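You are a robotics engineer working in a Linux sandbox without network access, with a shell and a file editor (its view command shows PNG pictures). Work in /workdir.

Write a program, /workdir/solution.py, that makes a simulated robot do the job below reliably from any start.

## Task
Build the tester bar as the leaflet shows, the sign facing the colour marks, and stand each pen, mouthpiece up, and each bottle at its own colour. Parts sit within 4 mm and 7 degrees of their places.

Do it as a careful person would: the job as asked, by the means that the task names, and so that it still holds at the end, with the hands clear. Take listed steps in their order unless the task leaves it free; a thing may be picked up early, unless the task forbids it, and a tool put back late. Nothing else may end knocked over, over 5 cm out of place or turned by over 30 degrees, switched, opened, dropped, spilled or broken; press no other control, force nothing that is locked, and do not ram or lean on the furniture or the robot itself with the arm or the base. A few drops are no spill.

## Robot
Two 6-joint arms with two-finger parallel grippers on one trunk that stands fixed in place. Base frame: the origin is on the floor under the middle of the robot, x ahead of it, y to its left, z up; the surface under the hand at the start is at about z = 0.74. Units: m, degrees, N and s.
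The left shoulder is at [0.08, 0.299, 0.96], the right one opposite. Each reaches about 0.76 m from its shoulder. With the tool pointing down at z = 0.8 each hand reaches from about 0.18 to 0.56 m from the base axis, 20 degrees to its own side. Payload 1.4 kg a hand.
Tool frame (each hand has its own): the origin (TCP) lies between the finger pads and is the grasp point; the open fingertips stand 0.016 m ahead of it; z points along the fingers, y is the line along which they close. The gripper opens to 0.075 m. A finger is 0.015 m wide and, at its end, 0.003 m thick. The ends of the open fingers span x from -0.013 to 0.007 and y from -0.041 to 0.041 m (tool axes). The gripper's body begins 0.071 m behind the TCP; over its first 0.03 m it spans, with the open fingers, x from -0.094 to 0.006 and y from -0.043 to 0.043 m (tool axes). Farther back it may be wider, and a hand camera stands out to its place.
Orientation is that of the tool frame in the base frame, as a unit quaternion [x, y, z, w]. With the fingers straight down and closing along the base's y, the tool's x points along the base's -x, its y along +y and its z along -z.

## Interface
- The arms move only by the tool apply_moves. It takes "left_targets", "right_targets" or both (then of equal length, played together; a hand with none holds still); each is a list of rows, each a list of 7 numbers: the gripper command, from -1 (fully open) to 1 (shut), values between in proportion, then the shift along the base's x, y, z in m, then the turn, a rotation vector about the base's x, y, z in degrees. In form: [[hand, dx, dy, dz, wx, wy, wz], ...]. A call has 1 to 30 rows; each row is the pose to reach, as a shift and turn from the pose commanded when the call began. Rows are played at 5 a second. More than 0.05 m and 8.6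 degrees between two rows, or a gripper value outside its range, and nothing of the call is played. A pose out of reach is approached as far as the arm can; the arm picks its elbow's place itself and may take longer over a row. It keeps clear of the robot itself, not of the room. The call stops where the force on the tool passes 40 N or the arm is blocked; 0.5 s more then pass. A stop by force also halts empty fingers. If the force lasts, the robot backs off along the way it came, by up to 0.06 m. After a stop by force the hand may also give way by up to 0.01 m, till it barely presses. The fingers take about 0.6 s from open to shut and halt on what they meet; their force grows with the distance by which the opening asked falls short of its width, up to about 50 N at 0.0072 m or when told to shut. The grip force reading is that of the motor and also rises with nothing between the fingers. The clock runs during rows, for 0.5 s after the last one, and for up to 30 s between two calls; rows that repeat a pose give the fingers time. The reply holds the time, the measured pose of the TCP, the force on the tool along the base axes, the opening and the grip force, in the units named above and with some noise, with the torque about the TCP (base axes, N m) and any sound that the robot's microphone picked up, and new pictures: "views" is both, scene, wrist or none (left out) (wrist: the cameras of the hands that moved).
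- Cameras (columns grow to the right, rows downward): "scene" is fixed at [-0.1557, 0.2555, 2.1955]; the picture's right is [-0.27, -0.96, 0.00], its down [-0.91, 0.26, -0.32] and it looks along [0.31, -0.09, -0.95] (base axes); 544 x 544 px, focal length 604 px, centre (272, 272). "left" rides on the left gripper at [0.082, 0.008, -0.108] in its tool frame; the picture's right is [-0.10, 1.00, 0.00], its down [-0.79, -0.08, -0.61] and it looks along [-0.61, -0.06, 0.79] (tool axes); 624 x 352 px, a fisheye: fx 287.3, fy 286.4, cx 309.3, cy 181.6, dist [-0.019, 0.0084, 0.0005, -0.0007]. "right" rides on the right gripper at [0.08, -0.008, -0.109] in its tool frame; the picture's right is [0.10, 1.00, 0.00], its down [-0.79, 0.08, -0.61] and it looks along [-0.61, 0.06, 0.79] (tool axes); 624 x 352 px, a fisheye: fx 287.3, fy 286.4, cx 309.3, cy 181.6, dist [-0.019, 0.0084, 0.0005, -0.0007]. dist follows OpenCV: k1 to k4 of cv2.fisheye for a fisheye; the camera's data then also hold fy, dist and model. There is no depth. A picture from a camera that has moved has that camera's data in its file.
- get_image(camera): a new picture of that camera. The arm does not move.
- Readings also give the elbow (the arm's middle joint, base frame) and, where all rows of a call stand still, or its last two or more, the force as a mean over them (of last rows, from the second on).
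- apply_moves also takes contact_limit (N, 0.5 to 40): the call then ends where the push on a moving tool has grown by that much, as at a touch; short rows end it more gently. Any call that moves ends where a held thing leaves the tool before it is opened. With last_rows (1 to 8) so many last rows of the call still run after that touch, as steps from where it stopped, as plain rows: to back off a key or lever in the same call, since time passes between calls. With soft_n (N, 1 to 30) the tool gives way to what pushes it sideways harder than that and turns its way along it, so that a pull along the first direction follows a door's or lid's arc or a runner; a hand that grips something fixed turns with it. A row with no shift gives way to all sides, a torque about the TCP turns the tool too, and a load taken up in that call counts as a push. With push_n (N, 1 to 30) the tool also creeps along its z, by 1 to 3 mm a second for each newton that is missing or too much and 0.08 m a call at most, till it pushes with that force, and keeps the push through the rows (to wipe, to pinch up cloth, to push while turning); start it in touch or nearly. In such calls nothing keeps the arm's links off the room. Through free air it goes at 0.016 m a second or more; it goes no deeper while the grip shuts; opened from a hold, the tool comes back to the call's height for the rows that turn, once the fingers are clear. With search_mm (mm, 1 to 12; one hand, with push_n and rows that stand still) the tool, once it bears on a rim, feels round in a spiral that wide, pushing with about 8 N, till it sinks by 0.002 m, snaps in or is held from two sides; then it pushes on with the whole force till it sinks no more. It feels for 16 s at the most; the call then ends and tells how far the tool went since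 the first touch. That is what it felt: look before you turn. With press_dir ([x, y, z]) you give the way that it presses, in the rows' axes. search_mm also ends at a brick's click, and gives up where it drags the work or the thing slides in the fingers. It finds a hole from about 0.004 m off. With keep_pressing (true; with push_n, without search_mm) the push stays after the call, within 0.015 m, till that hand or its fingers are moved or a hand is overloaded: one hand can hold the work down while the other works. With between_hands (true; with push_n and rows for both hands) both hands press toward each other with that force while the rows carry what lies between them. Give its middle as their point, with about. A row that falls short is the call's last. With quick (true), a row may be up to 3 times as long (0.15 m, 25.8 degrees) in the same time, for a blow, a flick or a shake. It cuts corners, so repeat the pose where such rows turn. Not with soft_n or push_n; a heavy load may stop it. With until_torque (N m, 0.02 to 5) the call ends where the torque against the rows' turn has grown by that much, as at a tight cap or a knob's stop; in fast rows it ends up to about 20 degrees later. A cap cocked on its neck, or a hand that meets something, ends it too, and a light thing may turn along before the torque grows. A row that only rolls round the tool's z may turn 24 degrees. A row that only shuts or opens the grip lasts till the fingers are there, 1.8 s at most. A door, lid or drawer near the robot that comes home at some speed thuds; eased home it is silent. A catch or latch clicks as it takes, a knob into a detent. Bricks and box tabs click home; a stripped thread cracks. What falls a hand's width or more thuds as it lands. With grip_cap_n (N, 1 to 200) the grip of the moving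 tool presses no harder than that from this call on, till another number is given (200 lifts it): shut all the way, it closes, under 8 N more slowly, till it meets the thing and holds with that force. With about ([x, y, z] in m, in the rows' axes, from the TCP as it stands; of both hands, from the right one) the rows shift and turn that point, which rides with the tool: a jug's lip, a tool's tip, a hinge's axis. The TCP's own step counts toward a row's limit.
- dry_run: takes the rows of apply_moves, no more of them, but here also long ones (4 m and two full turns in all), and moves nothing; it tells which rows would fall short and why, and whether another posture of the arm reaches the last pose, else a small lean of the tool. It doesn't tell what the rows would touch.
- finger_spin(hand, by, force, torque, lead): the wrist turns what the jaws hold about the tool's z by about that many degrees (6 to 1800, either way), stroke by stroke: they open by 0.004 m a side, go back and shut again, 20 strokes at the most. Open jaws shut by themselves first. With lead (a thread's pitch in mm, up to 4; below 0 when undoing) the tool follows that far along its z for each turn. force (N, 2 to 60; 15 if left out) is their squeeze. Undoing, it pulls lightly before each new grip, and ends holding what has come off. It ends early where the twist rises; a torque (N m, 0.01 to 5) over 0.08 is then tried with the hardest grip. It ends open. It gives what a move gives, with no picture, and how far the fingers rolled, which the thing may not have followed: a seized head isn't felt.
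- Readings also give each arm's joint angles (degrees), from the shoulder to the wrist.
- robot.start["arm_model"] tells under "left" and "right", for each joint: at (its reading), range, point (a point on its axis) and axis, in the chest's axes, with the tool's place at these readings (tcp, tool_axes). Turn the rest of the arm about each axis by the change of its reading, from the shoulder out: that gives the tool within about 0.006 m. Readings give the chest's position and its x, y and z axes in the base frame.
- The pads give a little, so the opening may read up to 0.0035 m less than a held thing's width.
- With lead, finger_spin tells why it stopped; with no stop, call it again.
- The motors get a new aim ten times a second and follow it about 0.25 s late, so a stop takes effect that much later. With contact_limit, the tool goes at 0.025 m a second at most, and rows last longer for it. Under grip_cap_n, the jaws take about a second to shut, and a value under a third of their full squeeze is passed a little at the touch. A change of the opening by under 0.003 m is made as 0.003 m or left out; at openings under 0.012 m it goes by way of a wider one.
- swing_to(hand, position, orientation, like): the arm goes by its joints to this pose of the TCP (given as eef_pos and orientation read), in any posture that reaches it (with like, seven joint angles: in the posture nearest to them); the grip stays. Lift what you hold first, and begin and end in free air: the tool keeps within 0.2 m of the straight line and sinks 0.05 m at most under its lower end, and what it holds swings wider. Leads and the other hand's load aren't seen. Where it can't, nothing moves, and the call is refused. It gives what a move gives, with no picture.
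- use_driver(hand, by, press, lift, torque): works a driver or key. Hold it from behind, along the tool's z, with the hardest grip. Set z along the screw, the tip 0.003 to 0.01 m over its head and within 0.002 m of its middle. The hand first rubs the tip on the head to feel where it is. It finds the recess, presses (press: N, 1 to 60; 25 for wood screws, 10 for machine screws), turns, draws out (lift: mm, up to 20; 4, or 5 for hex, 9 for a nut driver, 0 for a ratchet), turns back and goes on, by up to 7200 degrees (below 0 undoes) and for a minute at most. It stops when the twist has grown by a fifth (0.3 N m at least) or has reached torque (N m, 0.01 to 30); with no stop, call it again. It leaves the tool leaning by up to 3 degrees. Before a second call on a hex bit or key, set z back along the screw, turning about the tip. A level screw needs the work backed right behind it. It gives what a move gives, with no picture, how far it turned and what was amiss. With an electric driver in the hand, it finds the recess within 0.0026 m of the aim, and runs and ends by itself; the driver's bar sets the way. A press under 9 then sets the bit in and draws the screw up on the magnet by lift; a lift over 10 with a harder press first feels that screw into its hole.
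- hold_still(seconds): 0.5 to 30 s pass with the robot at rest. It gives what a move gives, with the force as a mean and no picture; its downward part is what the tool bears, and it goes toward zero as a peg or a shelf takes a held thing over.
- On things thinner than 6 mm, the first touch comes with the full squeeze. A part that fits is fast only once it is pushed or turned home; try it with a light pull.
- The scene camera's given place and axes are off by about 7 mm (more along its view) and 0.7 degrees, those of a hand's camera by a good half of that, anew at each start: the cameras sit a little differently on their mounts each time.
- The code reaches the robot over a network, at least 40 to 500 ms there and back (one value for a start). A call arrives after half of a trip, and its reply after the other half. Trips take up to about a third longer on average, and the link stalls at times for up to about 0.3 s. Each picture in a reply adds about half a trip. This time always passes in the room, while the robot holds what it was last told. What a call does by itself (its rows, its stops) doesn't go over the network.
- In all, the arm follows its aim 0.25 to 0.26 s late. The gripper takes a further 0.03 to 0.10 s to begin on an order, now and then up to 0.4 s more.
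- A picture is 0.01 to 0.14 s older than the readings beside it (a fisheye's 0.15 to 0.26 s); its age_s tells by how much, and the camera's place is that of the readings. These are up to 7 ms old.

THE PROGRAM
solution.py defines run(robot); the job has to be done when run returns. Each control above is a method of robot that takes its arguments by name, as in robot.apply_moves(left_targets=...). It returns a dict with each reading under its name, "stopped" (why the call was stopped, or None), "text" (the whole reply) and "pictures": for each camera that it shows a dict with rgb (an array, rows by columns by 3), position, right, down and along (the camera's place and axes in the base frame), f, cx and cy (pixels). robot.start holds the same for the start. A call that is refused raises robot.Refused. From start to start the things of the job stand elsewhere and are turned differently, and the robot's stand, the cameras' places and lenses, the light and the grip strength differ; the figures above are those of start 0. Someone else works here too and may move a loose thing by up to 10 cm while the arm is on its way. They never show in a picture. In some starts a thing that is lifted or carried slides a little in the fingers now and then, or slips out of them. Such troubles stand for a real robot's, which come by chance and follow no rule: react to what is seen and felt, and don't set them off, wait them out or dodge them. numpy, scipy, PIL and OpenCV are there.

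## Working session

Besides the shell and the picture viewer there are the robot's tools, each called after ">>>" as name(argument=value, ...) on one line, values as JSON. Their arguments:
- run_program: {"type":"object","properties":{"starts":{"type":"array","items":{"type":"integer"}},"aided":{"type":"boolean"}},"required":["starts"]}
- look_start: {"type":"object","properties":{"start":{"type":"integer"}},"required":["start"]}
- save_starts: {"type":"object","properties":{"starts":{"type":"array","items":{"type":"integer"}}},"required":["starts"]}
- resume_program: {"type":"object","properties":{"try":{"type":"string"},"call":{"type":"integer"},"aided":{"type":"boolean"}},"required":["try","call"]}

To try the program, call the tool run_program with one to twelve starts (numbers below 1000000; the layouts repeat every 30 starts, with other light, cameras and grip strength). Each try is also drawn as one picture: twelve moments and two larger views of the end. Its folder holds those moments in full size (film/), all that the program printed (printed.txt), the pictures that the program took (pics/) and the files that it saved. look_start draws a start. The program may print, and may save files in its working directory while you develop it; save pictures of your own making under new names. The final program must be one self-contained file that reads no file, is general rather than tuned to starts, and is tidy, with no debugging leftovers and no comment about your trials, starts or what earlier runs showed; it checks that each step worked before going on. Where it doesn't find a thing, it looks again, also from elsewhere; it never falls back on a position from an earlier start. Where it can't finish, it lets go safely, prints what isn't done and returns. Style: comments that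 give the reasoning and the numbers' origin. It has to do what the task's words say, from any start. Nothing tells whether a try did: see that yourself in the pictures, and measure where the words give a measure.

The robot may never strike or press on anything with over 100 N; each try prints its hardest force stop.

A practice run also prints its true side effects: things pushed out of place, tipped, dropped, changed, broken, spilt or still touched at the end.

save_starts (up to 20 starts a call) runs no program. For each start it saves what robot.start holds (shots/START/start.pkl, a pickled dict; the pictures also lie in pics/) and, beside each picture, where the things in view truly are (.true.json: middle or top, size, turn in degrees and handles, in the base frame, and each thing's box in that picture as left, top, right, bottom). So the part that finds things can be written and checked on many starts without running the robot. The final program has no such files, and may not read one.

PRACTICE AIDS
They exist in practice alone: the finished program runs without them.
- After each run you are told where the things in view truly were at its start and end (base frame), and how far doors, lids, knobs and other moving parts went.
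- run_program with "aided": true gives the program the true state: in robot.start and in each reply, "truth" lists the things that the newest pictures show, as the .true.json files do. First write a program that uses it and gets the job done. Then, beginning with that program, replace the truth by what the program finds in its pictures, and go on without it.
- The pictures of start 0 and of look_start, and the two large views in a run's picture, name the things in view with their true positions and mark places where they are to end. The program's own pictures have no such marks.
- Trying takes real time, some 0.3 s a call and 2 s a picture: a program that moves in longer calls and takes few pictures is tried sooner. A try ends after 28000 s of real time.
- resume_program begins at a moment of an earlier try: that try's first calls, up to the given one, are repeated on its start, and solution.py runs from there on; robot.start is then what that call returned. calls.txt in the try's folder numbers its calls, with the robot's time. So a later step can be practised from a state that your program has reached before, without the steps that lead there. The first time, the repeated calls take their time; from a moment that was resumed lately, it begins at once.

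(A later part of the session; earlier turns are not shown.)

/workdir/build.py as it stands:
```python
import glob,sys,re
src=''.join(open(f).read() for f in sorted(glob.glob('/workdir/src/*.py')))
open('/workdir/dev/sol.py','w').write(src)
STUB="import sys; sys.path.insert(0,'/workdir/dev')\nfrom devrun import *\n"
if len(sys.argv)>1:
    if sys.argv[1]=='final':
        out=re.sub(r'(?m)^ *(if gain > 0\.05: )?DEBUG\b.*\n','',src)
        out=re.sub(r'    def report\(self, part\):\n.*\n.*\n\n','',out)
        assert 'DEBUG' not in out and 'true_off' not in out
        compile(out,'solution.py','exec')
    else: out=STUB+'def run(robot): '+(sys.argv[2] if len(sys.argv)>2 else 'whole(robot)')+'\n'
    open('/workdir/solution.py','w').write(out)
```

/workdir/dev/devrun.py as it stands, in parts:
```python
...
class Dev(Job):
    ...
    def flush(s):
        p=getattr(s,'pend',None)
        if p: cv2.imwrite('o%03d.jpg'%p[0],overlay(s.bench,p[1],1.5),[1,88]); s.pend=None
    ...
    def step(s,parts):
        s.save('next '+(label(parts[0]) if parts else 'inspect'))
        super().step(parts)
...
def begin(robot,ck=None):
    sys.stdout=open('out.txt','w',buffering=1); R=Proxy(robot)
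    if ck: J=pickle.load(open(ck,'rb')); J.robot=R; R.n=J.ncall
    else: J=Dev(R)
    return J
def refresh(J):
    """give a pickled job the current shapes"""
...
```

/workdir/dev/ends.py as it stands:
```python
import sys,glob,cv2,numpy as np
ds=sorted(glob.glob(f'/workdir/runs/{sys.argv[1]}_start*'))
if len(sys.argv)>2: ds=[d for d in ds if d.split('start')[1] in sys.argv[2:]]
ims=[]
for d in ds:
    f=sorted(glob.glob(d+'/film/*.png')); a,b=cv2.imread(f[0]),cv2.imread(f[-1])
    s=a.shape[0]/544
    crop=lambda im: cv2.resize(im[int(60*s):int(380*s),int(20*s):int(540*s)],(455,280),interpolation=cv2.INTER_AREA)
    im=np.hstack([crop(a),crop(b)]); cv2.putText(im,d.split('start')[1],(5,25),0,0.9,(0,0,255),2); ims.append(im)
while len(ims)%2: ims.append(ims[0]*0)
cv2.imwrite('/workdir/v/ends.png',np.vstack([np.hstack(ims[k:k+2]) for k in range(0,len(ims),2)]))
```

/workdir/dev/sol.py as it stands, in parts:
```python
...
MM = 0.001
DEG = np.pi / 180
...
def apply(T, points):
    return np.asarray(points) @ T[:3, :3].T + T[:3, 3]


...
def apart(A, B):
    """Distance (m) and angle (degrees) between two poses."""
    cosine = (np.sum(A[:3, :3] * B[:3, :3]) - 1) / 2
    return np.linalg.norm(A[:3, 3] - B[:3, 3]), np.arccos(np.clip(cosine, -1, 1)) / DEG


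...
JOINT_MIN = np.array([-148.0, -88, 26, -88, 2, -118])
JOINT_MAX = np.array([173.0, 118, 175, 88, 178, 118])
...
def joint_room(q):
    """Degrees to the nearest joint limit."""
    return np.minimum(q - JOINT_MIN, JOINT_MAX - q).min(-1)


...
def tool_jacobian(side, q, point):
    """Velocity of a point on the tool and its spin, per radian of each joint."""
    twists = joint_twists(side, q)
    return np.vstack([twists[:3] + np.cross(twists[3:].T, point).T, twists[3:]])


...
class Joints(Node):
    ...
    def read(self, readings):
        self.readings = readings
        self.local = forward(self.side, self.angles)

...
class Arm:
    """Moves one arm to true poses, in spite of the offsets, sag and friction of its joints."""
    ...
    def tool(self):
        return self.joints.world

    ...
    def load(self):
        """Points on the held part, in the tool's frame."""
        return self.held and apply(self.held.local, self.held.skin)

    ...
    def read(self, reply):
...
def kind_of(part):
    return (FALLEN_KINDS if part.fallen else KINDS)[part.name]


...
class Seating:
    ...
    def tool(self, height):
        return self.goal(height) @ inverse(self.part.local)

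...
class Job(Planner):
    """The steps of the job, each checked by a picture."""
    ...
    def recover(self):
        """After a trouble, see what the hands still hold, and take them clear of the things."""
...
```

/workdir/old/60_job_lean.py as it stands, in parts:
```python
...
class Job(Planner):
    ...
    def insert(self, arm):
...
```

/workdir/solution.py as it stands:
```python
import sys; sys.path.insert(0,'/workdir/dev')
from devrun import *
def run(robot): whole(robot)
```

View /workdir/v/pv.png

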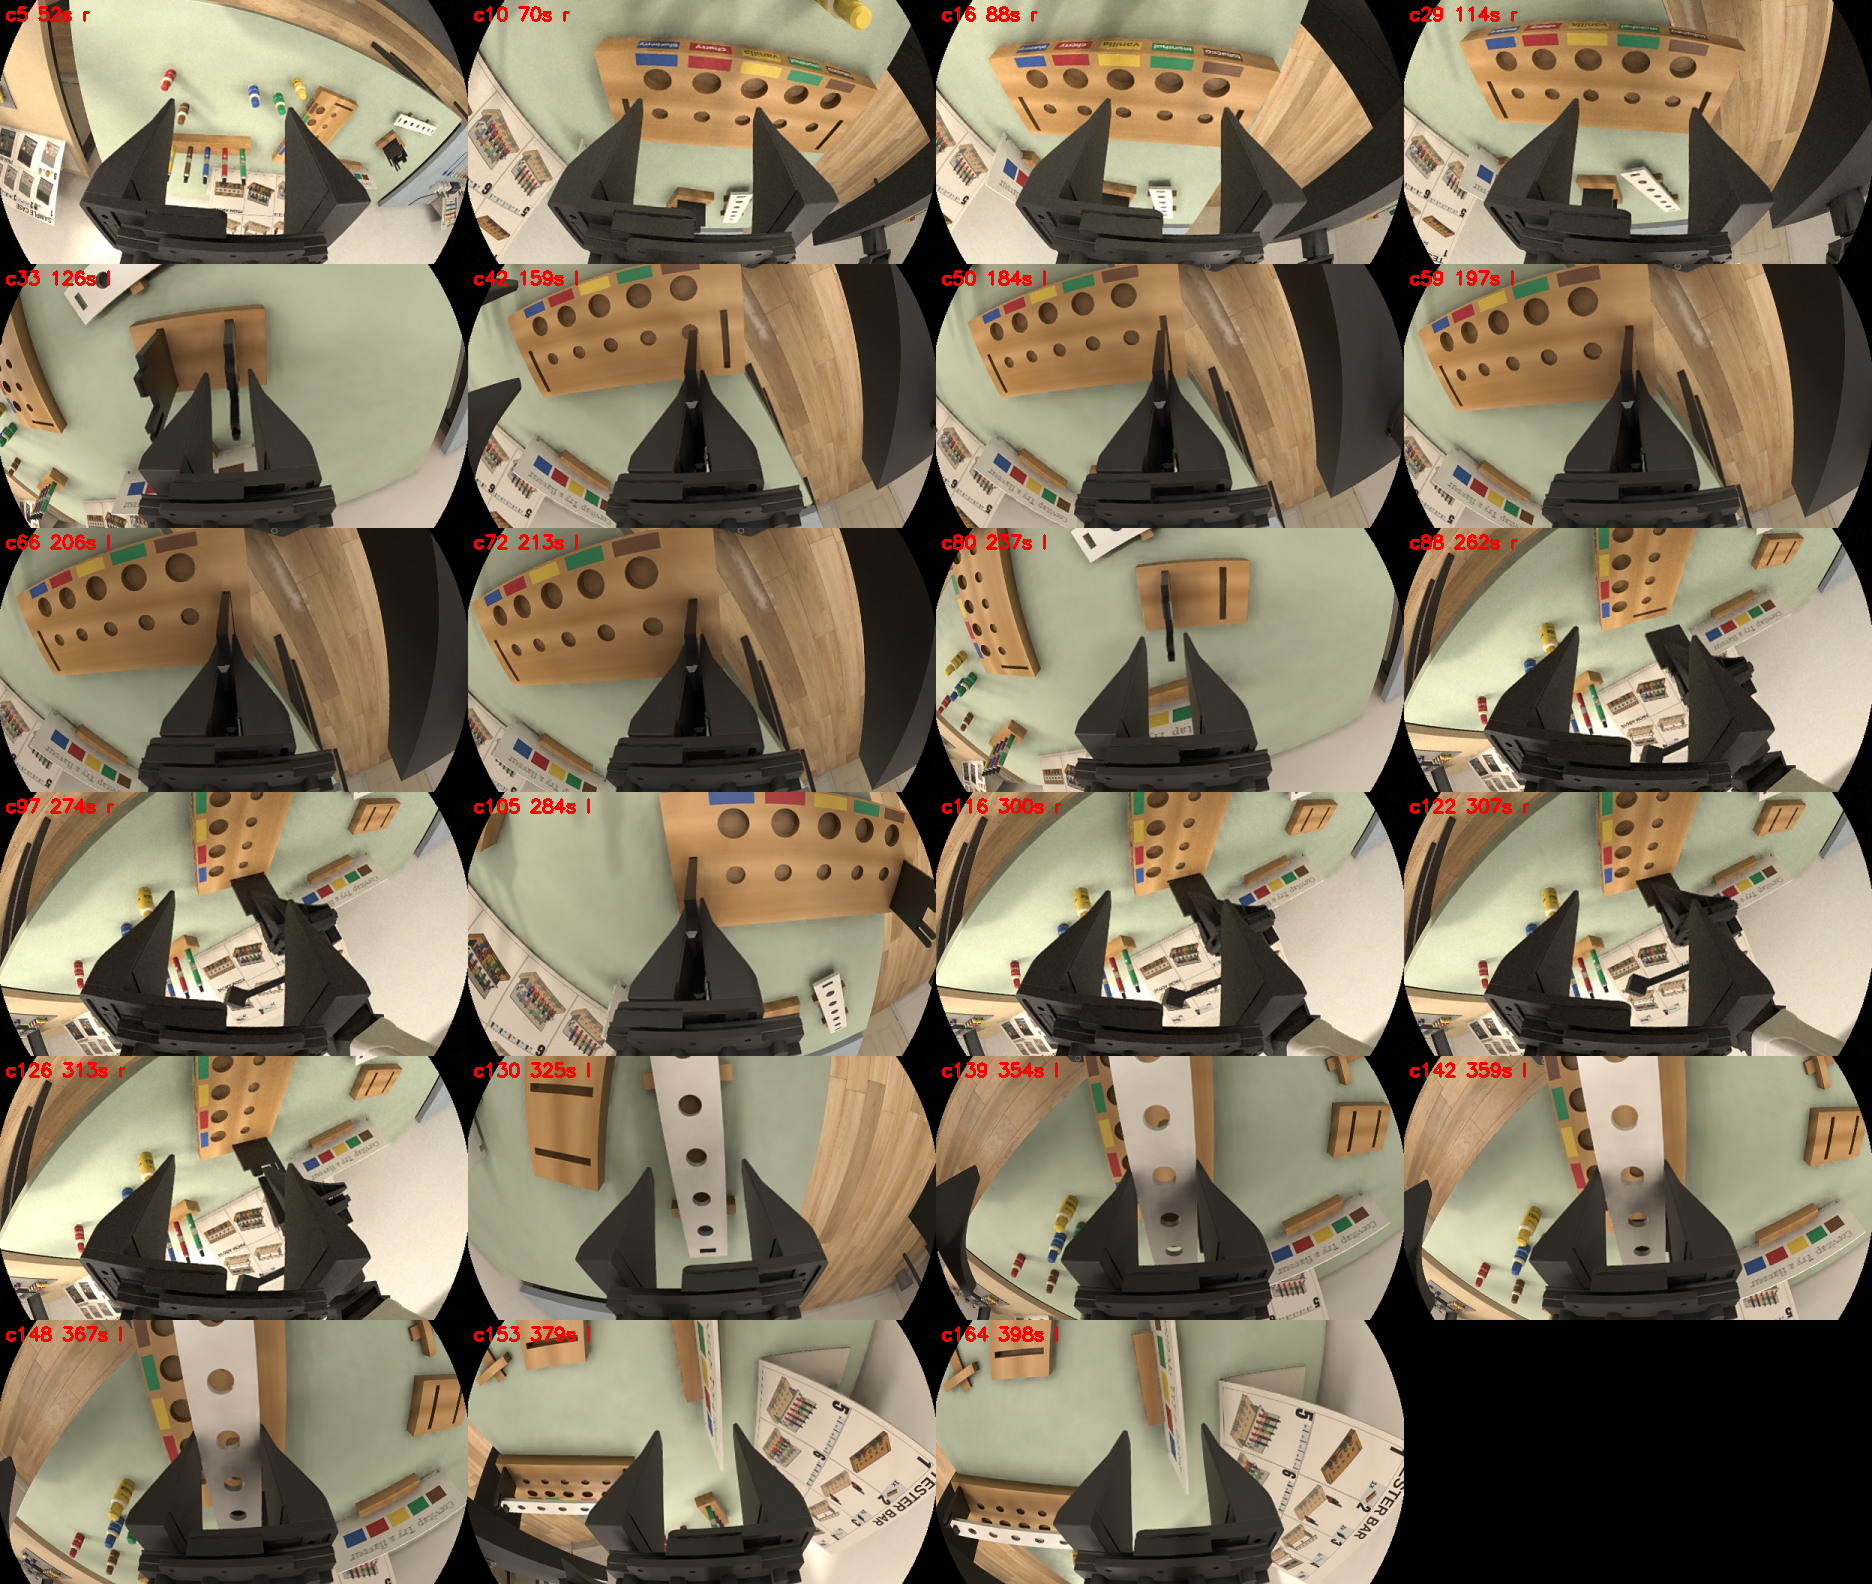

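```bash
cd /workdir && python3 build.py dev; cat ev.sh
```

```text
#!/bin/bash
# troubles of a batch
for d in runs/$1_start*; do echo "== $d $(grep -c . $d/out.txt) $(grep -E '^DONE|^wall' $d/out.txt | tr '\n' ' ') $(grep '== CK' $d/out.txt | tail -1)"; awk '/^ \[pic|^== CK/{n=$2; if($1=="==")n=$3} /^(the |a |no |not |there |something|Traceback|   STOP|   SHORT)/{print "   " n ": " substr($0,1,150)}' $d/out.txt; done
```

>>> run_program(starts=[71,73,62,57,72], aided=true)

```text
start 71: the program ran to its end; ended at 1079 s after 557 calls; force stops 0; side effects: none; picture: runs/045_start71/film.png
truly, at the start (base frame, m): tester bar base middle [0.463, 0.141, 0.751], turned 12.0 degrees; side panel middle [0.388, 0.438, 0.79], turned -76.0 degrees; side panel middle [0.402, 0.38, 0.79], turned -76.0 degrees; pen shelf middle [0.232, 0.336, 0.757], turned -87.0 degrees; sign middle [0.494, 0.399, 0.79], turned -82.0 degrees; brown tester pen middle [0.503, -0.192, 0.81], turned 88.0 degrees; tobacco tester bottle middle [0.45, -0.263, 0.771], turned -178.0 degrees; green tester pen middle [0.507, -0.057, 0.81], turned 88.0 degrees; menthol tester bottle middle [0.306, -0.074, 0.771], turned -177.0 degrees; yellow tester pen middle [0.501, -0.237, 0.81], turned 88.0 degrees; vanilla tester bottle middle [0.427, 0.005, 0.771], turned -78.0 degrees; red tester pen middle [0.505, -0.102, 0.81], turned 88.0 degrees; cherry tester bottle middle [0.221, -0.189, 0.771], turned 20.0 degrees; blue tester pen middle [0.504, -0.147, 0.81], turned 88.0 degrees; blueberry tester bottle middle [0.381, -0.184, 0.771], turned 174.0 degrees; shelf rest middle [0.232, 0.336, 0.747], turned -87.0 degrees
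truly, at the end (base frame, m): tester bar base middle [0.423, 0.155, 0.751], turned -39.0 degrees; side panel middle [0.351, 0.243, 0.791], turned -39.0 degrees; side panel middle [0.524, 0.101, 0.791], turned -39.0 degrees; pen shelf middle [0.429, 0.164, 0.812], turned -39.0 degrees; sign middle [0.451, 0.189, 0.845], turned -39.0 degrees; brown tester pen middle [0.367, 0.213, 0.819], turned 152.0 degrees; tobacco tester bottle middle [0.341, 0.181, 0.782], turned -128.0 degrees; green tester pen middle [0.398, 0.188, 0.82], turned 152.0 degrees; menthol tester bottle middle [0.372, 0.157, 0.782], turned 173.0 degrees; yellow tester pen middle [0.43, 0.163, 0.819], turned 129.0 degrees; vanilla tester bottle middle [0.404, 0.131, 0.782], turned -64.0 degrees; red tester pen middle [0.46, 0.137, 0.819], turned 153.0 degrees; cherry tester bottle middle [0.433, 0.105, 0.782], turned 166.0 degrees; blue tester pen middle [0.491, 0.112, 0.819], turned 153.0 degrees; blueberry tester bottle middle [0.465, 0.08, 0.782], turned -159.0 degrees; shelf rest middle [0.232, 0.336, 0.747], turned -87.0 degrees

start 73: the program ran to its end; ended at 1215 s after 645 calls; force stops 0; side effects: none; picture: runs/045_start73/film.png
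truly, at the start (base frame, m): tester bar base middle [0.501, 0.227, 0.751], turned -23.0 degrees; side panel middle [0.475, 0.479, 0.79], turned -106.0 degrees; side panel middle [0.459, 0.421, 0.79], turned -106.0 degrees; pen shelf middle [0.339, 0.543, 0.757], turned -108.0 degrees; sign middle [0.613, 0.519, 0.79], turned -89.0 degrees; brown tester pen middle [0.551, -0.052, 0.81], turned 110.0 degrees; tobacco tester bottle middle [0.504, -0.265, 0.771], turned -82.0 degrees; green tester pen middle [0.504, 0.075, 0.81], turned 110.0 degrees; menthol tester bottle middle [0.332, -0.053, 0.771], turned 85.0 degrees; yellow tester pen middle [0.567, -0.094, 0.81], turned 110.0 degrees; vanilla tester bottle middle [0.388, 0.021, 0.771], turned 14.0 degrees; red tester pen middle [0.52, 0.033, 0.81], turned 110.0 degrees; cherry tester bottle middle [0.327, -0.146, 0.771], turned 88.0 degrees; blue tester pen middle [0.535, -0.01, 0.81], turned 110.0 degrees; blueberry tester bottle middle [0.397, -0.075, 0.771], turned 76.0 degrees; pen block middle [0.535, -0.01, 0.754], turned -70.0 degrees
truly, at the end (base frame, m): tester bar base middle [0.344, 0.214, 0.751], turned -15.0 degrees; side panel middle [0.242, 0.264, 0.791], turned -15.0 degrees; side panel middle [0.458, 0.205, 0.791], turned -15.0 degrees; pen shelf middle [0.346, 0.224, 0.812], turned 165.0 degrees; sign middle [0.356, 0.256, 0.845], turned -15.0 degrees; brown tester pen middle [0.269, 0.244, 0.819], turned 177.0 degrees; tobacco tester bottle middle [0.258, 0.204, 0.782], turned -7.0 degrees; green tester pen middle [0.308, 0.233, 0.819], turned 177.0 degrees; menthol tester bottle middle [0.297, 0.193, 0.782], turned 99.0 degrees; yellow tester pen middle [0.346, 0.223, 0.819],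 turned 165.0 degrees; vanilla tester bottle middle [0.335, 0.183, 0.782], turned 41.0 degrees; red tester pen middle [0.386, 0.212, 0.819], turned 176.0 degrees; cherry tester bottle middle [0.374, 0.172, 0.782], turned 102.0 degrees; blue tester pen middle [0.424, 0.202, 0.819], turned 177.0 degrees; blueberry tester bottle middle [0.413, 0.162, 0.782], turned 116.0 degrees; shelf rest middle [0.339, 0.543, 0.747], turned -108.0 degrees

start 62: the program ran to its end; ended at 1262 s after 551 calls; force stops 0; side effects: none; picture: runs/045_start62/film.png
truly, at the start (base frame, m): tester bar base middle [0.528, 0.186, 0.751], turned -177.0 degrees; side panel middle [0.514, 0.457, 0.79], turned -72.0 degrees; side panel middle [0.532, 0.4, 0.79], turned -72.0 degrees; pen shelf middle [0.383, 0.502, 0.757], turned -87.0 degrees; sign middle [0.66, 0.551, 0.79], turned -96.0 degrees; brown tester pen middle [0.628, -0.098, 0.81], turned 71.0 degrees; tobacco tester bottle middle [0.317, -0.106, 0.771], turned 59.0 degrees; green tester pen middle [0.672, 0.03, 0.81], turned 71.0 degrees; menthol tester bottle middle [0.464, 0.069, 0.771], turned 5.0 degrees; yellow tester pen middle [0.613, -0.14, 0.81], turned 71.0 degrees; vanilla tester bottle middle [0.489, 0.006, 0.771], turned -2.0 degrees; red tester pen middle [0.657, -0.013, 0.81], turned 71.0 degrees; cherry tester bottle middle [0.409, -0.178, 0.771], turned -52.0 degrees; blue tester pen middle [0.643, -0.055, 0.81], turned 71.0 degrees; blueberry tester bottle middle [0.398, -0.021, 0.771], turned -29.0 degrees; panel block middle [0.523, 0.428, 0.749], turned -72.0 degrees
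truly, at the end (base frame, m): tester bar base middle [0.374, 0.186, 0.751], turned -117.0 degrees; side panel middle [0.445, 0.276, 0.791], turned -117.0 degrees; side panel middle [0.342, 0.077, 0.791], turned -117.0 degrees; pen shelf middle [0.383, 0.181, 0.812], turned -117.0 degrees; sign middle [0.413, 0.167, 0.845], turned -117.0 degrees; brown tester pen middle [0.419, 0.253, 0.82], turned 75.0 degrees; tobacco tester bottle middle [0.382, 0.272, 0.782], turned 90.0 degrees; green tester pen middle [0.402, 0.217, 0.819], turned 62.0 degrees; menthol tester bottle middle [0.363, 0.237, 0.782], turned -71.0 degrees; yellow tester pen middle [0.383, 0.181, 0.819], turned 86.0 degrees; vanilla tester bottle middle [0.345, 0.201, 0.782], turned -29.0 degrees; red tester pen middle [0.365, 0.146, 0.819], turned 74.0 degrees; cherry tester bottle middle [0.327, 0.166, 0.782], turned -30.0 degrees; blue tester pen middle [0.346, 0.11, 0.82], turned 73.0 degrees; blueberry tester bottle middle [0.309, 0.129, 0.782], turned -44.0 degrees; shelf rest middle [0.383, 0.502, 0.747], turned -87.0 degrees

start 57: the program ran to its end; ended at 1134 s after 515 calls; force stops 0; side effects: none; picture: runs/045_start57/film.png
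truly, at the start (base frame, m): tester bar base middle [0.52, 0.153, 0.751], turned 175.0 degrees; side panel middle [0.507, 0.475, 0.79], turned -95.0 degrees; side panel middle [0.501, 0.415, 0.79], turned -95.0 degrees; pen shelf middle [0.374, 0.424, 0.757], turned -88.0 degrees; sign middle [0.654, 0.466, 0.79], turned -74.0 degrees; brown tester pen middle [0.601, -0.164, 0.81], turned 98.0 degrees; tobacco tester bottle middle [0.427, -0.181, 0.771], turned -66.0 degrees; green tester pen middle [0.582, -0.03, 0.81], turned 98.0 degrees; menthol tester bottle middle [0.362, 0.018, 0.771], turned -77.0 degrees; yellow tester pen middle [0.608, -0.208, 0.81], turned 98.0 degrees; vanilla tester bottle middle [0.478, -0.031, 0.771], turned 48.0 degrees; red tester pen middle [0.589, -0.075, 0.81], turned 98.0 degrees; cherry tester bottle middle [0.412, -0.028, 0.771], turned -166.0 degrees; blue tester pen middle [0.595, -0.119, 0.81], turned 98.0 degrees; blueberry tester bottle middle [0.409, -0.13, 0.771], turned -147.0 degrees; shelf rest middle [0.374, 0.424, 0.747], turned -88.0 degrees
truly, at the end (base frame, m): tester bar base middle [0.398, 0.137, 0.751], turned -42.0 degrees; side panel middle [0.33, 0.229, 0.791], turned -42.0 degrees; side panel middle [0.496, 0.078, 0.791], turned -42.0 degrees; pen shelf middle [0.405, 0.144, 0.812], turned 137.0 degrees; sign middle [0.428, 0.169, 0.845], turned -43.0 degrees; brown tester pen middle [0.347, 0.199, 0.819], turned 149.0 degrees; tobacco tester bottle middle [0.318, 0.168, 0.782], turned -30.0 degrees; green tester pen middle [0.375, 0.171, 0.819], turned 149.0 degrees; menthol tester bottle middle [0.348, 0.14, 0.782], turned -77.0 degrees; yellow tester pen middle [0.405, 0.144, 0.819], turned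 137.0 degrees; vanilla tester bottle middle [0.377, 0.114, 0.782], turned 60.0 degrees; red tester pen middle [0.434, 0.117, 0.819], turned 149.0 degrees; cherry tester bottle middle [0.407, 0.087, 0.782], turned -154.0 degrees; blue tester pen middle [0.464, 0.09, 0.819], turned 149.0 degrees; blueberry tester bottle middle [0.436, 0.059, 0.782], turned -123.0 degrees; shelf rest middle [0.374, 0.424, 0.747], turned -88.0 degrees

start 72: the program ran to its end; ended at 1118 s after 511 calls; force stops 0; side effects: none; picture: runs/045_start72/film.png
truly, at the start (base frame, m): tester bar base middle [0.524, 0.019, 0.751], turned -4.0 degrees; side panel middle [0.509, 0.373, 0.79], turned -108.0 degrees; side panel middle [0.49, 0.316, 0.79], turned -108.0 degrees; pen shelf middle [0.39, 0.383, 0.757], turned -87.0 degrees; sign middle [0.64, 0.234, 0.79], turned -91.0 degrees; brown tester pen middle [0.637, -0.284, 0.81], turned 100.0 degrees; tobacco tester bottle middle [0.522, -0.314, 0.771], turned 14.0 degrees; green tester pen middle [0.614, -0.151, 0.81], turned 100.0 degrees; menthol tester bottle middle [0.445, -0.114, 0.771], turned 122.0 degrees; yellow tester pen middle [0.645, -0.328, 0.81], turned 100.0 degrees; vanilla tester bottle middle [0.396, -0.089, 0.771], turned -102.0 degrees; red tester pen middle [0.622, -0.195, 0.81], turned 100.0 degrees; cherry tester bottle middle [0.44, -0.352, 0.771], turned -53.0 degrees; blue tester pen middle [0.629, -0.239, 0.81], turned 100.0 degrees; blueberry tester bottle middle [0.44, -0.174, 0.771], turned -55.0 degrees; pen block middle [0.629, -0.239, 0.754], turned -80.0 degrees
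truly, at the end (base frame, m): tester bar base middle [0.403, 0.083, 0.751], turned -48.0 degrees; side panel middle [0.345, 0.182, 0.791], turned -48.0 degrees; side panel middle [0.494, 0.014, 0.791], turned -48.0 degrees; pen shelf middle [0.411, 0.09, 0.812], turned 131.0 degrees; sign middle [0.435, 0.113, 0.845], turned -48.0 degrees; brown tester pen middle [0.357, 0.15, 0.819], turned 143.0 degrees; tobacco tester bottle middle [0.326, 0.122, 0.782], turned 58.0 degrees; green tester pen middle [0.384, 0.119, 0.819], turned 143.0 degrees; menthol tester bottle middle [0.352, 0.091, 0.782], turned 137.0 degrees; yellow tester pen middle [0.411, 0.089, 0.819], turned 143.0 degrees; vanilla tester bottle middle [0.379, 0.061, 0.782], turned -97.0 degrees; red tester pen middle [0.436, 0.059, 0.819], turned 144.0 degrees; cherry tester bottle middle [0.405, 0.032, 0.782], turned 1.0 degrees; blue tester pen middle [0.463, 0.03, 0.819], turned 144.0 degrees; blueberry tester bottle middle [0.432, 0.002, 0.782], turned -38.0 degrees; shelf rest middle [0.39, 0.383, 0.747], turned -87.0 degrees
```

```bash
cd /workdir && ./ev.sh 045; python3 dev/ends.py 045
```

```text
== runs/045_start57 409 DONE 14 True wall 1794  == CK 515 end cpu 202
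== runs/045_start62 406 DONE 14 True wall 1940  == CK 551 end cpu 286
   15: the base has moved
   21: the fingers missed the base's holes
   50: the panel block has moved
   135: the sign block has moved
== runs/045_start71 436 DONE 14 True wall 1806  == CK 557 end cpu 265
== runs/045_start72 407 DONE 14 True wall 1819  == CK 511 end cpu 212
   65: something holds the left hand back
== runs/045_start73 453 DONE 14 True wall 2028  == CK 645 end cpu 305
```

View /workdir/v/ends.png

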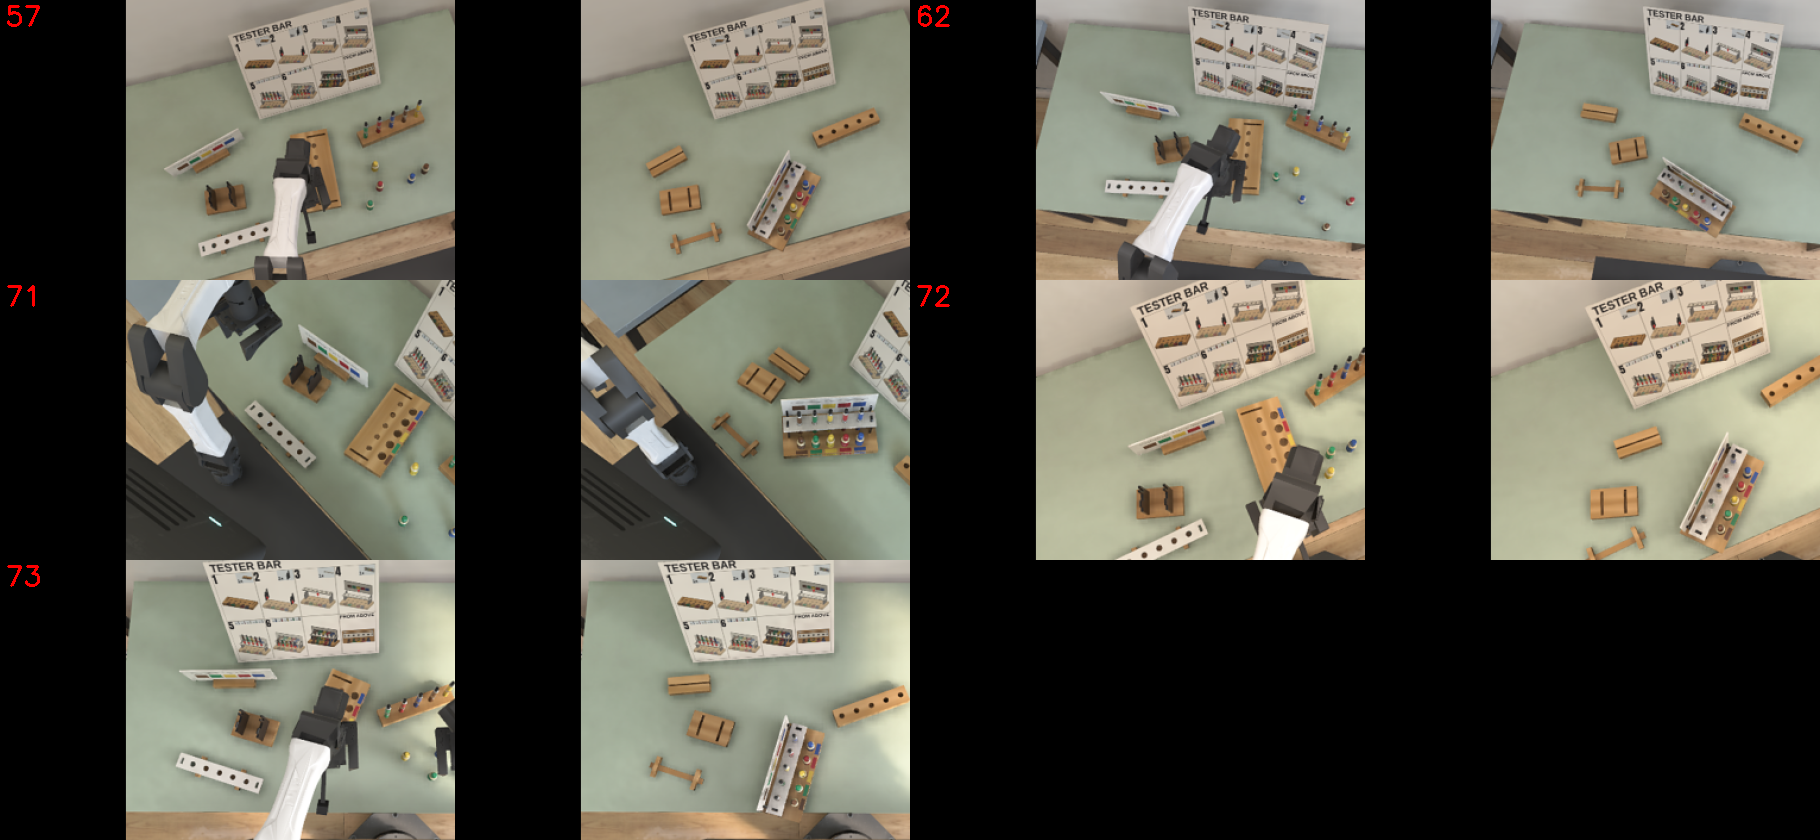

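```bash
cd /workdir && cat lg.py | head -20; python3 lg.py 045.72 62 72 | cut -c1-220; echo ------; python3 lg.py 045.62 8 30 | cut -c1-220;  echo ------; python3 lg.py 045.62 47 56 | cut -c1-220; echo ------; python3 lg.py 045.62 132 142 | cut -c1-220
```

```text
import sys,re
run,a,b=sys.argv[1],int(sys.argv[2]),int(sys.argv[3])
if '_' not in run: run=run.replace('.','_start')
n=0; out=''
for l in open(f'/workdir/runs/{run}/out.txt'):
    m=re.match(r' \[pic (\d+) (\w)',l) or re.match(r'== CK (\d+) ()',l)
    if m: n=int(m[1])
    if not a<=n<=b or re.match(r'(left|right)_|time_s',l): continue
    if m and m[2]: out+=f'#{m[1]}{m[2]} '; continue
    if 'jump?' in l and len(sys.argv)<5:
        out+=re.sub(r' +jump\?.*','',l.rstrip()); continue
    l=re.sub(r'(\d\.\d{3})\d+',r'\1',l); l=re.sub(r'array|[(),\']|observe \w+ |True ','',l); l=re.sub(r' +',' ',l).replace('[ ','[').replace(' ]',']').replace('. ',' ').replace('.]',']')
    out+=l[:230].rstrip()+'\n'
print(out)
#62l obs base 0.96 [1 0.87] [0 -3.2 46.1] [-0.6 0.1] -0.1 T [0 -3 46] 1
#64r #65l obs base 0.96 [0.92 0.88] [0.7 -2.3 16.2] [-0.1 0.3] 0.2 T [0 -2 17] 0
something holds the left hand back

------
== CK 9 next side panel cpu 54
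slide 8 [0.401 0.196] -125 0
 way 8 miss 1 [pic 13 left t=81]
approach 0.99 0.033 3.028
#15l the base has moved
== CK 16 next side panel cpu 67
slide 11 [0.387 0.155] -120 0
 way 13 miss 1 [pic 19 left t=97]
approach 0.98 0.001 1.459
#21l approach 0.99 0.001 1.775
base depth 0.004
the fingers missed the bases holes

------
#50l the panel block has moved
== CK 51 next side panel cpu 88
plan side panel 0.513 left 2 0 0
 way 8 miss 4 [pic 53 left t=163]
approach 0.89 0.001 0.337
#55l approach 0.91 0.001 0.295
width 0.005
 way 8 miss 1 [pic 62 right t=185]

------
#133l approach 0.77 0.020 1.917
#135l the sign block has moved
== CK 136 next sign cpu 109
plan sign 5.719 left 10 8 0
 way 4 miss 3 [pic 139 left t=344]
approach 0.89 0.001 0.704
#142l approach 0.9 0.000 0.833
width 0.003
 way 2 miss 6 [pic 155 right t=399]
```

```bash
cd /workdir && grep -n -B22 -A22 "something holds" runs/045_start72/out.txt | cut -c1-220; sed -n 60,80p runs/045_start72/calls.txt
```

```text
34- [0.86 0.81] (array([ 0.6, -0.5, 17.4]), array([-0.1, -0.3]), -0.1, ('T', [0, 1, 18], 0))
35-  creep 14 [[-0.6, 0.2, -4.6], [-0.6, 0.2, -5.0]]
36-  push [[-0.9, -0.4, -0.4], [-0.9, -0.4, -0.4]]
37- [pic 44 right t=153]
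38- [pic 45 left t=153]
39-obs base 0.89   jump? side panel 0.77 0.77 [0 0 0 0 0 0]
40- [0.92 0.77] (array([-0.2,  0.1,  0. ]), array([-0.1, -0.1]), 0.1, ('T', [0, 1, 1], 0))
41- [pic 48 right t=160]
42-placed 0.86 (array([-0.2,  0.2, -0.7]), array([-0.4, -0.1]), -0.2, ('T', [0, 1, 0], 0))
43-== CK 48 next side panel cpu 79
44-plan side panel 0.5905008467221464 left (1, 0, 0)
45-   way 8 miss 0 [pic 51 left t=169]
46-approach True 0.93 (0.000988627602017745, 0.2182662342554755)
47- [pic 53 left t=172]
48-approach True 0.9 (0.0011303928795725004, 0.2768290761659134)
49-width 0.0051
50-   way 1 miss 1 [pic 61 right t=201]
51- [pic 62 left t=201]
52-obs base 0.96 [1.   0.87] (array([ 0. , -3.2, 46.1]), array([-0.6,  0.1]), -0.1, ('T', [0, -3, 46], 1))
53- [pic 64 right t=204]
54- [pic 65 left t=204]
55-obs base 0.96 [0.92 0.88] (array([ 0.7, -2.3, 16.2]), array([-0.1,  0.3]), 0.2, ('T', [0, -2, 17], 0))
56:something holds the left hand back
57-== CK 73 next side panel cpu 84
58-plan side panel 0.5076927729926397 left (1, 0, 0)
59-   way 11 miss 3 [pic 77 right t=232]
60- [pic 78 left t=232]
61-obs base 0.96 [0.97 0.89] (array([-1.2, -2.5, 46.5]), array([0., 0.]), 0.3, ('T', [-1, -2, 46], 0))
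62- [pic 81 right t=238]
63- [pic 82 left t=238]
64-obs base 0.97 [0.96 0.88] (array([ 1. , -1.1, 18.9]), array([-0.1, -0.1]), -0.1, ('T', [1, -1, 19], 0))
65- [pic 90 left t=250]
66-obs base 0.97 [0.87] (array([-2. ,  0.2, 15.3]), array([ 0.4, -0.2]), 0.1, ('T', [-2, 0, 16], 1))
67- [pic 98 left t=263]
68-obs base 0.95 [0.85] (array([-2.8,  0. , 14.2]), array([ 0.5, -0.3]), 0.0, ('T', [-2, 0, 15], 1))
69-  creep 14 [[-0.2, 0.1, -1.2], [-0.2, 0.2, -0.9]]
70-  press 14 [[-0.0, -0.3, -7.5], [-0.0, -0.3, -7.2]]
71-  push [[0.8, 0.4, 1.1], [0.7, 0.6, 1.3]]
72-  push [[0.3, 0.2, 0.1], [0.2, 0.3, 0.2]]
73- [pic 104 right t=272]
74- [pic 105 left t=272]
75-obs base 0.88 [0.88] (array([-0. , -0.5,  0.6]), array([-0.1, -0.3]), -0.2, ('T', [0, 0, 1], 0))
76- [pic 108 right t=278]
77-placed 0.96 (array([ 0.1, -0.1,  0. ]), array([-0.3, -0.3]), -0.0, ('T', [-1, 0, 0], 0))
78-== CK 108 next shelf cpu 88
60 200.8 s apply_moves
61 201.2 s get_image
62 201.7 s get_image
63 204.3 s apply_moves
64 204.6 s get_image
65 205.3 s get_image
66 207.9 s apply_moves
67 209.3 s apply_moves
68 210.8 s apply_moves
69 212.5 s apply_moves
70 214.0 s apply_moves
71 215.3 s apply_moves
72 216.6 s hold_still
73 218.3 s apply_moves
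74 223.9 s apply_moves
75 225.2 s apply_moves
76 232.5 s apply_moves
77 232.9 s get_image
78 233.5 s get_image
79 236.5 s apply_moves
80 237.8 s apply_moves
```

```bash
cd /workdir && ls runs/045_start72 | tr '\n' ' ' | cut -c1-1500; sed -n 1,80p dev/devrun.py
```

```text
calls.txt ck_108.pkl ck_135.pkl ck_185.pkl ck_20.pkl ck_213.pkl ck_247.pkl ck_280.pkl ck_330.pkl ck_368.pkl ck_391.pkl ck_417.pkl ck_446.pkl ck_475.pkl ck_48.pkl ck_502.pkl ck_508.pkl ck_511.pkl ck_7.pkl ck_73.pkl film film.png o003.jpg o005.jpg o007.jpg o010.jpg o012.jpg o020.jpg o022.jpg o024.jpg o033.jpg o034.jpg o039.jpg o040.jpg o044.jpg o045.jpg o048.jpg o051.jpg o053.jpg o061.jpg o062.jpg o064.jpg o065.jpg o077.jpg o078.jpg o081.jpg o082.jpg o090.jpg o098.jpg o104.jpg o105.jpg o108.jpg o111.jpg o113.jpg o121.jpg o122.jpg o124.jpg o125.jpg o130.jpg o131.jpg o134.jpg o135.jpg o137.jpg o139.jpg o150.jpg o151.jpg o154.jpg o155.jpg o161.jpg o163.jpg o169.jpg o170.jpg o175.jpg o176.jpg o181.jpg o182.jpg o185.jpg o188.jpg o190.jpg o197.jpg o198.jpg o200.jpg o201.jpg o204.jpg o205.jpg o209.jpg o210.jpg o213.jpg o215.jpg o217.jpg o223.jpg o224.jpg o230.jpg o231.jpg o238.jpg o239.jpg o243.jpg o244.jpg o247.jpg o249.jpg o251.jpg o257.jpg o258.jpg o261.jpg o262.jpg o271.jpg o272.jpg o276.jpg o277.jpg o280.jpg o282.jpg o284.jpg o292.jpg o293.jpg o297.jpg o298.jpg o309.jpg o310.jpg o319.jpg o320.jpg o322.jpg o326.jpg o327.jpg o330.jpg o333.jpg o335.jpg o342.jpg o343.jpg o345.jpg o346.jpg o353.jpg o358.jpg o359.jpg o364.jpg o365.jpg o368.jpg o370.jpg o372.jpg o378.jpg o379.jpg o381.jpg o382.jpg o387.jpg o388.jpg o391.jpg o393.jpg o395.jpg o403.jpg o404.jpg o408.jpg o409.jpg o413.jpg o414.jpg o417.jpg o419.jpg o421.jpg o429.jpg o430.jpg o432.jpg o433.jpg o438.jpg o442.jpg o443.jpg o44
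"""dev wrapper: logging, checkpoints, overlays"""
import sys,os,json,pickle,time,traceback
sys.path.insert(0,'/workdir/dev')
import sol
from sol import *
from draw import overlay
np.set_printoptions(precision=4,suppress=True,linewidth=200,legacy='1.25')
class Proxy:
    watch=None
    def __init__(s,r): s.r=r; s.n=0; s.start=r.start; s.Refused=r.Refused; s.truth=r.start.get('truth'); s.t=0
    def __getattr__(s,name):
        f=getattr(s.r,name)
        def g(**k):
            s.n+=1; out=f(**k)
            if out.get('truth'): s.truth=out['truth']
            s.t=out.get('time_s',s.t); s.last=out
            if s.watch: print('   W',s.n,name[:5],out.get(s.watch[0]+'_eef_pos'),out.get(s.watch[0]+'_grip_width'),out.get(s.watch[0]+'_joint angles'),[(t['name'],t['centre'],t['tilt'],t['yaw']) for t in s.truth or [] if s.watch[1] in t['name']])
            if out.get('stopped'): print('   STOP',s.n)
            for k in out:
                if 'out of reach' in k: print('   SHORT',s.n,out[k])
            return out
        return g
class Dev(Job):
    def __getstate__(s): return {k:v for k,v in s.__dict__.items() if k not in('robot','pend')}
    def flush(s):
        p=getattr(s,'pend',None)
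        if p: cv2.imwrite('o%03d.jpg'%p[0],overlay(s.bench,p[1],1.5),[1,88]); s.pend=None
    def picture(s,arm=None):
        s.flush(); p=super().picture(arm); p.n=s.robot.n; p.side=arm and arm.side; s.pend=(s.robot.n,p); print(' [pic %d %s t=%.0f]'%(s.robot.n,arm.side if arm else 'scene',s.robot.t)); return p
    def call(s,name,**k): s.flush(); return super().call(name,**k)
    def save(s,tag):
        s.flush(); s.ncall=s.robot.n; pickle.dump(s,open('ck_%d.pkl'%s.robot.n,'wb')); print('== CK',s.robot.n,tag,'cpu %.0f'%time.process_time(),flush=True)
    def step(s,parts):
        s.save('next '+(label(parts[0]) if parts else 'inspect'))
        super().step(parts)
    stop_lost=True
    def note(s,seating,pictures):
        N=s.bench.nodes
        pickle.dump(dict(nodes=[(n.parent and N.index(n.parent),n.local,n.lost,n.colour) for n in N],joints=[(a.joints.readings,a.joints.errors,a.width) for a in s.arms],
            cov=s.bench.covariance.astype('f8'),arm=s.arms.index(seating.arm),part=N.index(seating.part),root=N.index(seating.root),pics=[(p.side,p.n) for p in pictures],truth=s.robot.truth),open('ob_%03d.pkl'%s.robot.n,'wb'))
        return 'obs'
    def true_off(s,part):
        T=s.robot.truth or []; b=[t for t in T if t['name']=='tester bar base']
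        key={'side panel':'side panel','shelf':'pen shelf','sign':'sign','pen':'tester pen','bottle':'tester bottle'}[part.name]
        c=[t for t in T if t['name'].endswith(key)]
        if not b or not c: return ''
        W=flat(*b[0]['centre'][:2],b[0]['yaw'],.7605); mid=apply(part.world,part.centre)
        t=min(c,key=lambda t:np.linalg.norm(t['centre']-mid))
        return 'T',((apply(inverse(W),t['centre'])-apply(s.seat(part),part.centre))/MM).round().astype(int).tolist(),t.get('tilt')
    def true(s,name):
        return [t for t in s.robot.truth or [] if name in t['name']]
def begin(robot,ck=None):
    sys.stdout=open('out.txt','w',buffering=1); R=Proxy(robot)
    if ck: J=pickle.load(open(ck,'rb')); J.robot=R; R.n=J.ncall
    else: J=Dev(R)
    return J
def refresh(J):
    """give a pickled job the current shapes"""
    B=J.bench; N=Bench()
    for a,b in zip(B.nodes,N.nodes):
        if a.solids:
            a.solids=b.solids; a.samples=b.samples; a.corners=b.corners; a.hull=b.hull; a.centre=b.centre; a.radius=b.radius; a.__dict__.pop('skin',None)
            if a.colour: a.paint(a.colour)
    for arm in J.arms:
        for n,sol_ in [(arm.palm,palm_shape())]+[(f,finger_shape(k)) for k,f in arm.fingers.items()]:
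            n.solids=sol_; n.samples=np.vstack([s.samples for s in sol_])

def whole(robot,ck=None):
    J=begin(robot,ck); t=time.time()
    try:
        if ck: refresh(J)
        else:
            with contextlib.suppress(Trouble): J.survey()
        J.work(); print('DONE',len(J.done),J.inspected); J.save('worked'); J.finish()
    except BaseException: traceback.print_exc(file=sys.stdout)
    J.save('end'); print('wall %.0f'%(time.time()-t))

def watch_fetch(robot,ck,side,name,k,after=None):
    J=begin(robot,ck); refresh(J); J.robot.watch=(side,name)
    try:
```

```bash
cd /workdir && grep -n "def watch_steps" -A14 dev/devrun.py; grep -n "def pick_ck" -A8 dev/devrun.py; cat build.py; cat > /tmp/c72.py <<'E'
import sys,pickle; sys.path.insert(0,'/workdir/dev')
from devrun import *
J=pickle.load(open('/workdir/runs/045_start72/ck_73.pkl','rb')); arm=J.arms[0]
for n in (65,82,90,98):
    o=pickle.load(open(f'/workdir/runs/045_start72/ob_{n:03d}.pkl','rb')); r,e,w=o['joints'][0]; print(n,r,e/DEG)
    arm.joints.errors=e; arm.joints.read(r); q=arm.joints.angles
    pts=apply(arm.held.local,kind_of(arm.held).ends); here=apply(arm.tool,pts)
    Jm=np.vstack([tool_jacobian('left',q,p)[:3] for p in here])*DEG*np.array([1,1,1,0,0,1])
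    print(arm.tool[:3,3],np.linalg.svd(Jm/MM)[1], joint_room(q))
print(JOINT_MIN,JOINT_MAX)
E
python3 /tmp/c72.py
```

```text
86:def watch_steps(robot,ck,side,name,n=1):
87-    J=begin(robot,ck); refresh(J); J.robot.watch=(side,name)
88-    try:
89-        for _ in range(n):
90-            try: Job.step(J,[p for p in J.parts if p not in J.done])
91-            except Trouble as t:
92-                print(t); J.recover()
93-    except BaseException: traceback.print_exc(file=sys.stdout)
94-    J.flush()
95-def pick_ck(robot,options):
96-    """the checkpoint whose time is that of the resumed moment"""
97-    def t(run,n): return float([l for l in open(f'/workdir/runs/{run}/calls.txt') if l.split()[0]==str(n)][0].split()[1])
98-    run,n=min(options,key=lambda o:abs(t(*o)-robot.start['time_s']))
99-    return f'/workdir/runs/{run}/ck_{n}.pkl'
100-def carry(J,arm,part):
95:def pick_ck(robot,options):
96-    """the checkpoint whose time is that of the resumed moment"""
97-    def t(run,n): return float([l for l in open(f'/workdir/runs/{run}/calls.txt') if l.split()[0]==str(n)][0].split()[1])
98-    run,n=min(options,key=lambda o:abs(t(*o)-robot.start['time_s']))
99-    return f'/workdir/runs/{run}/ck_{n}.pkl'
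100-def carry(J,arm,part):
101-    s=Seating(J,arm,J.bench.base,J.seat(part)); J.travel(arm,arm.solve(s.tool(KINDS[part.name].gates[0]+HOVER_UP)@shift(z=-HOVER_BACK))); J.park(arm,15); J.picture()
102-def watch_sign(robot,options):
103-    J=begin(robot,pick_ck(robot,options)); refresh(J); J.robot.watch=('left','sign')
import glob,sys,re
src=''.join(open(f).read() for f in sorted(glob.glob('/workdir/src/*.py')))
open('/workdir/dev/sol.py','w').write(src)
STUB="import sys; sys.path.insert(0,'/workdir/dev')\nfrom devrun import *\n"
if len(sys.argv)>1:
    if sys.argv[1]=='final':
        out=re.sub(r'(?m)^ *(if gain > 0\.05: )?DEBUG\b.*\n','',src)
        out=re.sub(r'    def report\(self, part\):\n.*\n.*\n\n','',out)
        assert 'DEBUG' not in out and 'true_off' not in out
        compile(out,'solution.py','exec')
    else: out=STUB+'def run(robot): '+(sys.argv[2] if len(sys.argv)>2 else 'whole(robot)')+'\n'
    open('/workdir/solution.py','w').write(out)
65 [ 34.0667  65.2726  41.3786  68.59   104.1109  75.101 ] [-0.6359  0.0887 -0.3701  1.3524  0.2827  0.5494 -0.0755  0.1638  0.0337 -0.0422  0.0601 -0.0062]
[0.4915 0.0162 0.811 ] [16.0103 12.7972  4.01    0.7035  0.      0.    ] 15.042220050572368
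82 [ 34.1192  65.3267  40.7466  69.0446 104.2937  74.6927] [-0.6525  0.1128 -0.3487  1.3117  0.2954  0.5686 -0.0908  0.2706  0.029  -0.0359  0.0616  0.0211]
[0.492  0.0165 0.8122] [15.9849 12.8015  3.9953  0.7033  0.      0.    ] 14.426892572441702
90 [ 34.0948  65.3793  41.2957  68.9083 104.5017  74.6984] [-0.6398  0.0992 -0.3302  1.3084  0.3014  0.5894 -0.0529  0.2181  0.009  -0.0193  0.0564  0.024 ]
[0.4906 0.0179 0.8099] [15.962  12.7472  4.0131  0.7032  0.      0.    ] 14.974498181160207
98 [ 34.1732  65.2707  41.8924  68.6097 104.6089  74.5977] [-0.654   0.1201 -0.3376  1.3021  0.3003  0.5838 -0.0834  0.22    0.0195 -0.0479  0.0618  0.0226]
[0.4897 0.0185 0.808 ] [15.9629 12.7152  4.0294  0.7035  0.      0.    ] 15.574318381168297
[-148.  -88.   26.  -88.    2. -118.] [173. 118. 175.  88. 178. 118.]
```

```bash
cd /workdir && cat >> dev/devrun.py <<'E'
def watch_settle(robot,ck,n=1):
    """log each move of settle"""
    J=begin(robot,ck); refresh(J)
    def wrap_(name):
        f=getattr(Arm,name)
        def g(a,*x,**k):
            q=a.joints.readings.copy(); f(a,*x,**k); T=getattr(a,'want',None)
            print('    M',J.robot.n,name,'dq',(a.joints.readings-q).round(2),'aim-q',(a.aim-a.joints.readings).round(2),'sag',a.sag.round(2),'' if T is None else ((a.tool-T)[:3,3]/MM).round(1),'' if T is None else round(apart(a.tool,T)[1],1))
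        setattr(Arm,name,g)
    wrap_('line'); wrap_('creep'); s=Arm.settle
    def settle(a,T,*x,**k): a.want=T; print('   settle'); s(a,T,*x,**k); a.want=None
    Arm.settle=settle
    try:
        for _ in range(n):
            try: Job.step(J,[p for p in J.parts if p not in J.done])
            except Trouble as t:
                print(t); J.recover()
    except BaseException: traceback.print_exc(file=sys.stdout)
    J.flush()
E
python3 build.py dev "watch_settle(robot,'/workdir/runs/045_start72/ck_48.pkl',2)"
```

```text
(no output)
```

>>> resume_program(try="045_start72", call=48, aided=true)

```text
start 72: the program ran to its end; ended at 379 s after 118 calls; force stops 0; side effects: none; picture: runs/046_start72/film.png
truly, at the start (base frame, m): tester bar base middle [0.524, 0.019, 0.751], turned -4.0 degrees; side panel middle [0.509, 0.373, 0.79], turned -108.0 degrees; side panel middle [0.49, 0.316, 0.79], turned -108.0 degrees; pen shelf middle [0.39, 0.383, 0.757], turned -87.0 degrees; sign middle [0.64, 0.234, 0.79], turned -91.0 degrees; brown tester pen middle [0.637, -0.284, 0.81], turned 100.0 degrees; tobacco tester bottle middle [0.522, -0.314, 0.771], turned 14.0 degrees; green tester pen middle [0.614, -0.151, 0.81], turned 100.0 degrees; menthol tester bottle middle [0.445, -0.114, 0.771], turned 122.0 degrees; yellow tester pen middle [0.645, -0.328, 0.81], turned 100.0 degrees; vanilla tester bottle middle [0.396, -0.089, 0.771], turned -102.0 degrees; red tester pen middle [0.622, -0.195, 0.81], turned 100.0 degrees; cherry tester bottle middle [0.44, -0.352, 0.771], turned -53.0 degrees; blue tester pen middle [0.629, -0.239, 0.81], turned 100.0 degrees; blueberry tester bottle middle [0.44, -0.174, 0.771], turned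 -55.0 degrees; pen block middle [0.629, -0.239, 0.754], turned -80.0 degrees
truly, at the end (base frame, m): tester bar base middle [0.402, 0.084, 0.751], turned -48.0 degrees; side panel middle [0.343, 0.182, 0.791], turned -48.0 degrees; side panel middle [0.493, 0.016, 0.791], turned -48.0 degrees; pen shelf middle [0.409, 0.09, 0.812], turned 132.0 degrees; sign middle [0.64, 0.234, 0.79], turned -91.0 degrees; brown tester pen middle [0.637, -0.284, 0.81], turned 100.0 degrees; tobacco tester bottle middle [0.522, -0.314, 0.771], turned 14.0 degrees; green tester pen middle [0.614, -0.151, 0.81], turned 100.0 degrees; menthol tester bottle middle [0.445, -0.114, 0.771], turned 122.0 degrees; yellow tester pen middle [0.645, -0.328, 0.81], turned 100.0 degrees; vanilla tester bottle middle [0.396, -0.089, 0.771], turned -102.0 degrees; red tester pen middle [0.622, -0.195, 0.81], turned 100.0 degrees; cherry tester bottle middle [0.44, -0.352, 0.771], turned -53.0 degrees; blue tester pen middle [0.629, -0.239, 0.81], turned 100.0 degrees; blueberry tester bottle middle [0.44, -0.174, 0.771], turned -55.0 degrees; panel block middle [0.5, 0.347, 0.749], turned -108.0 degrees
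```

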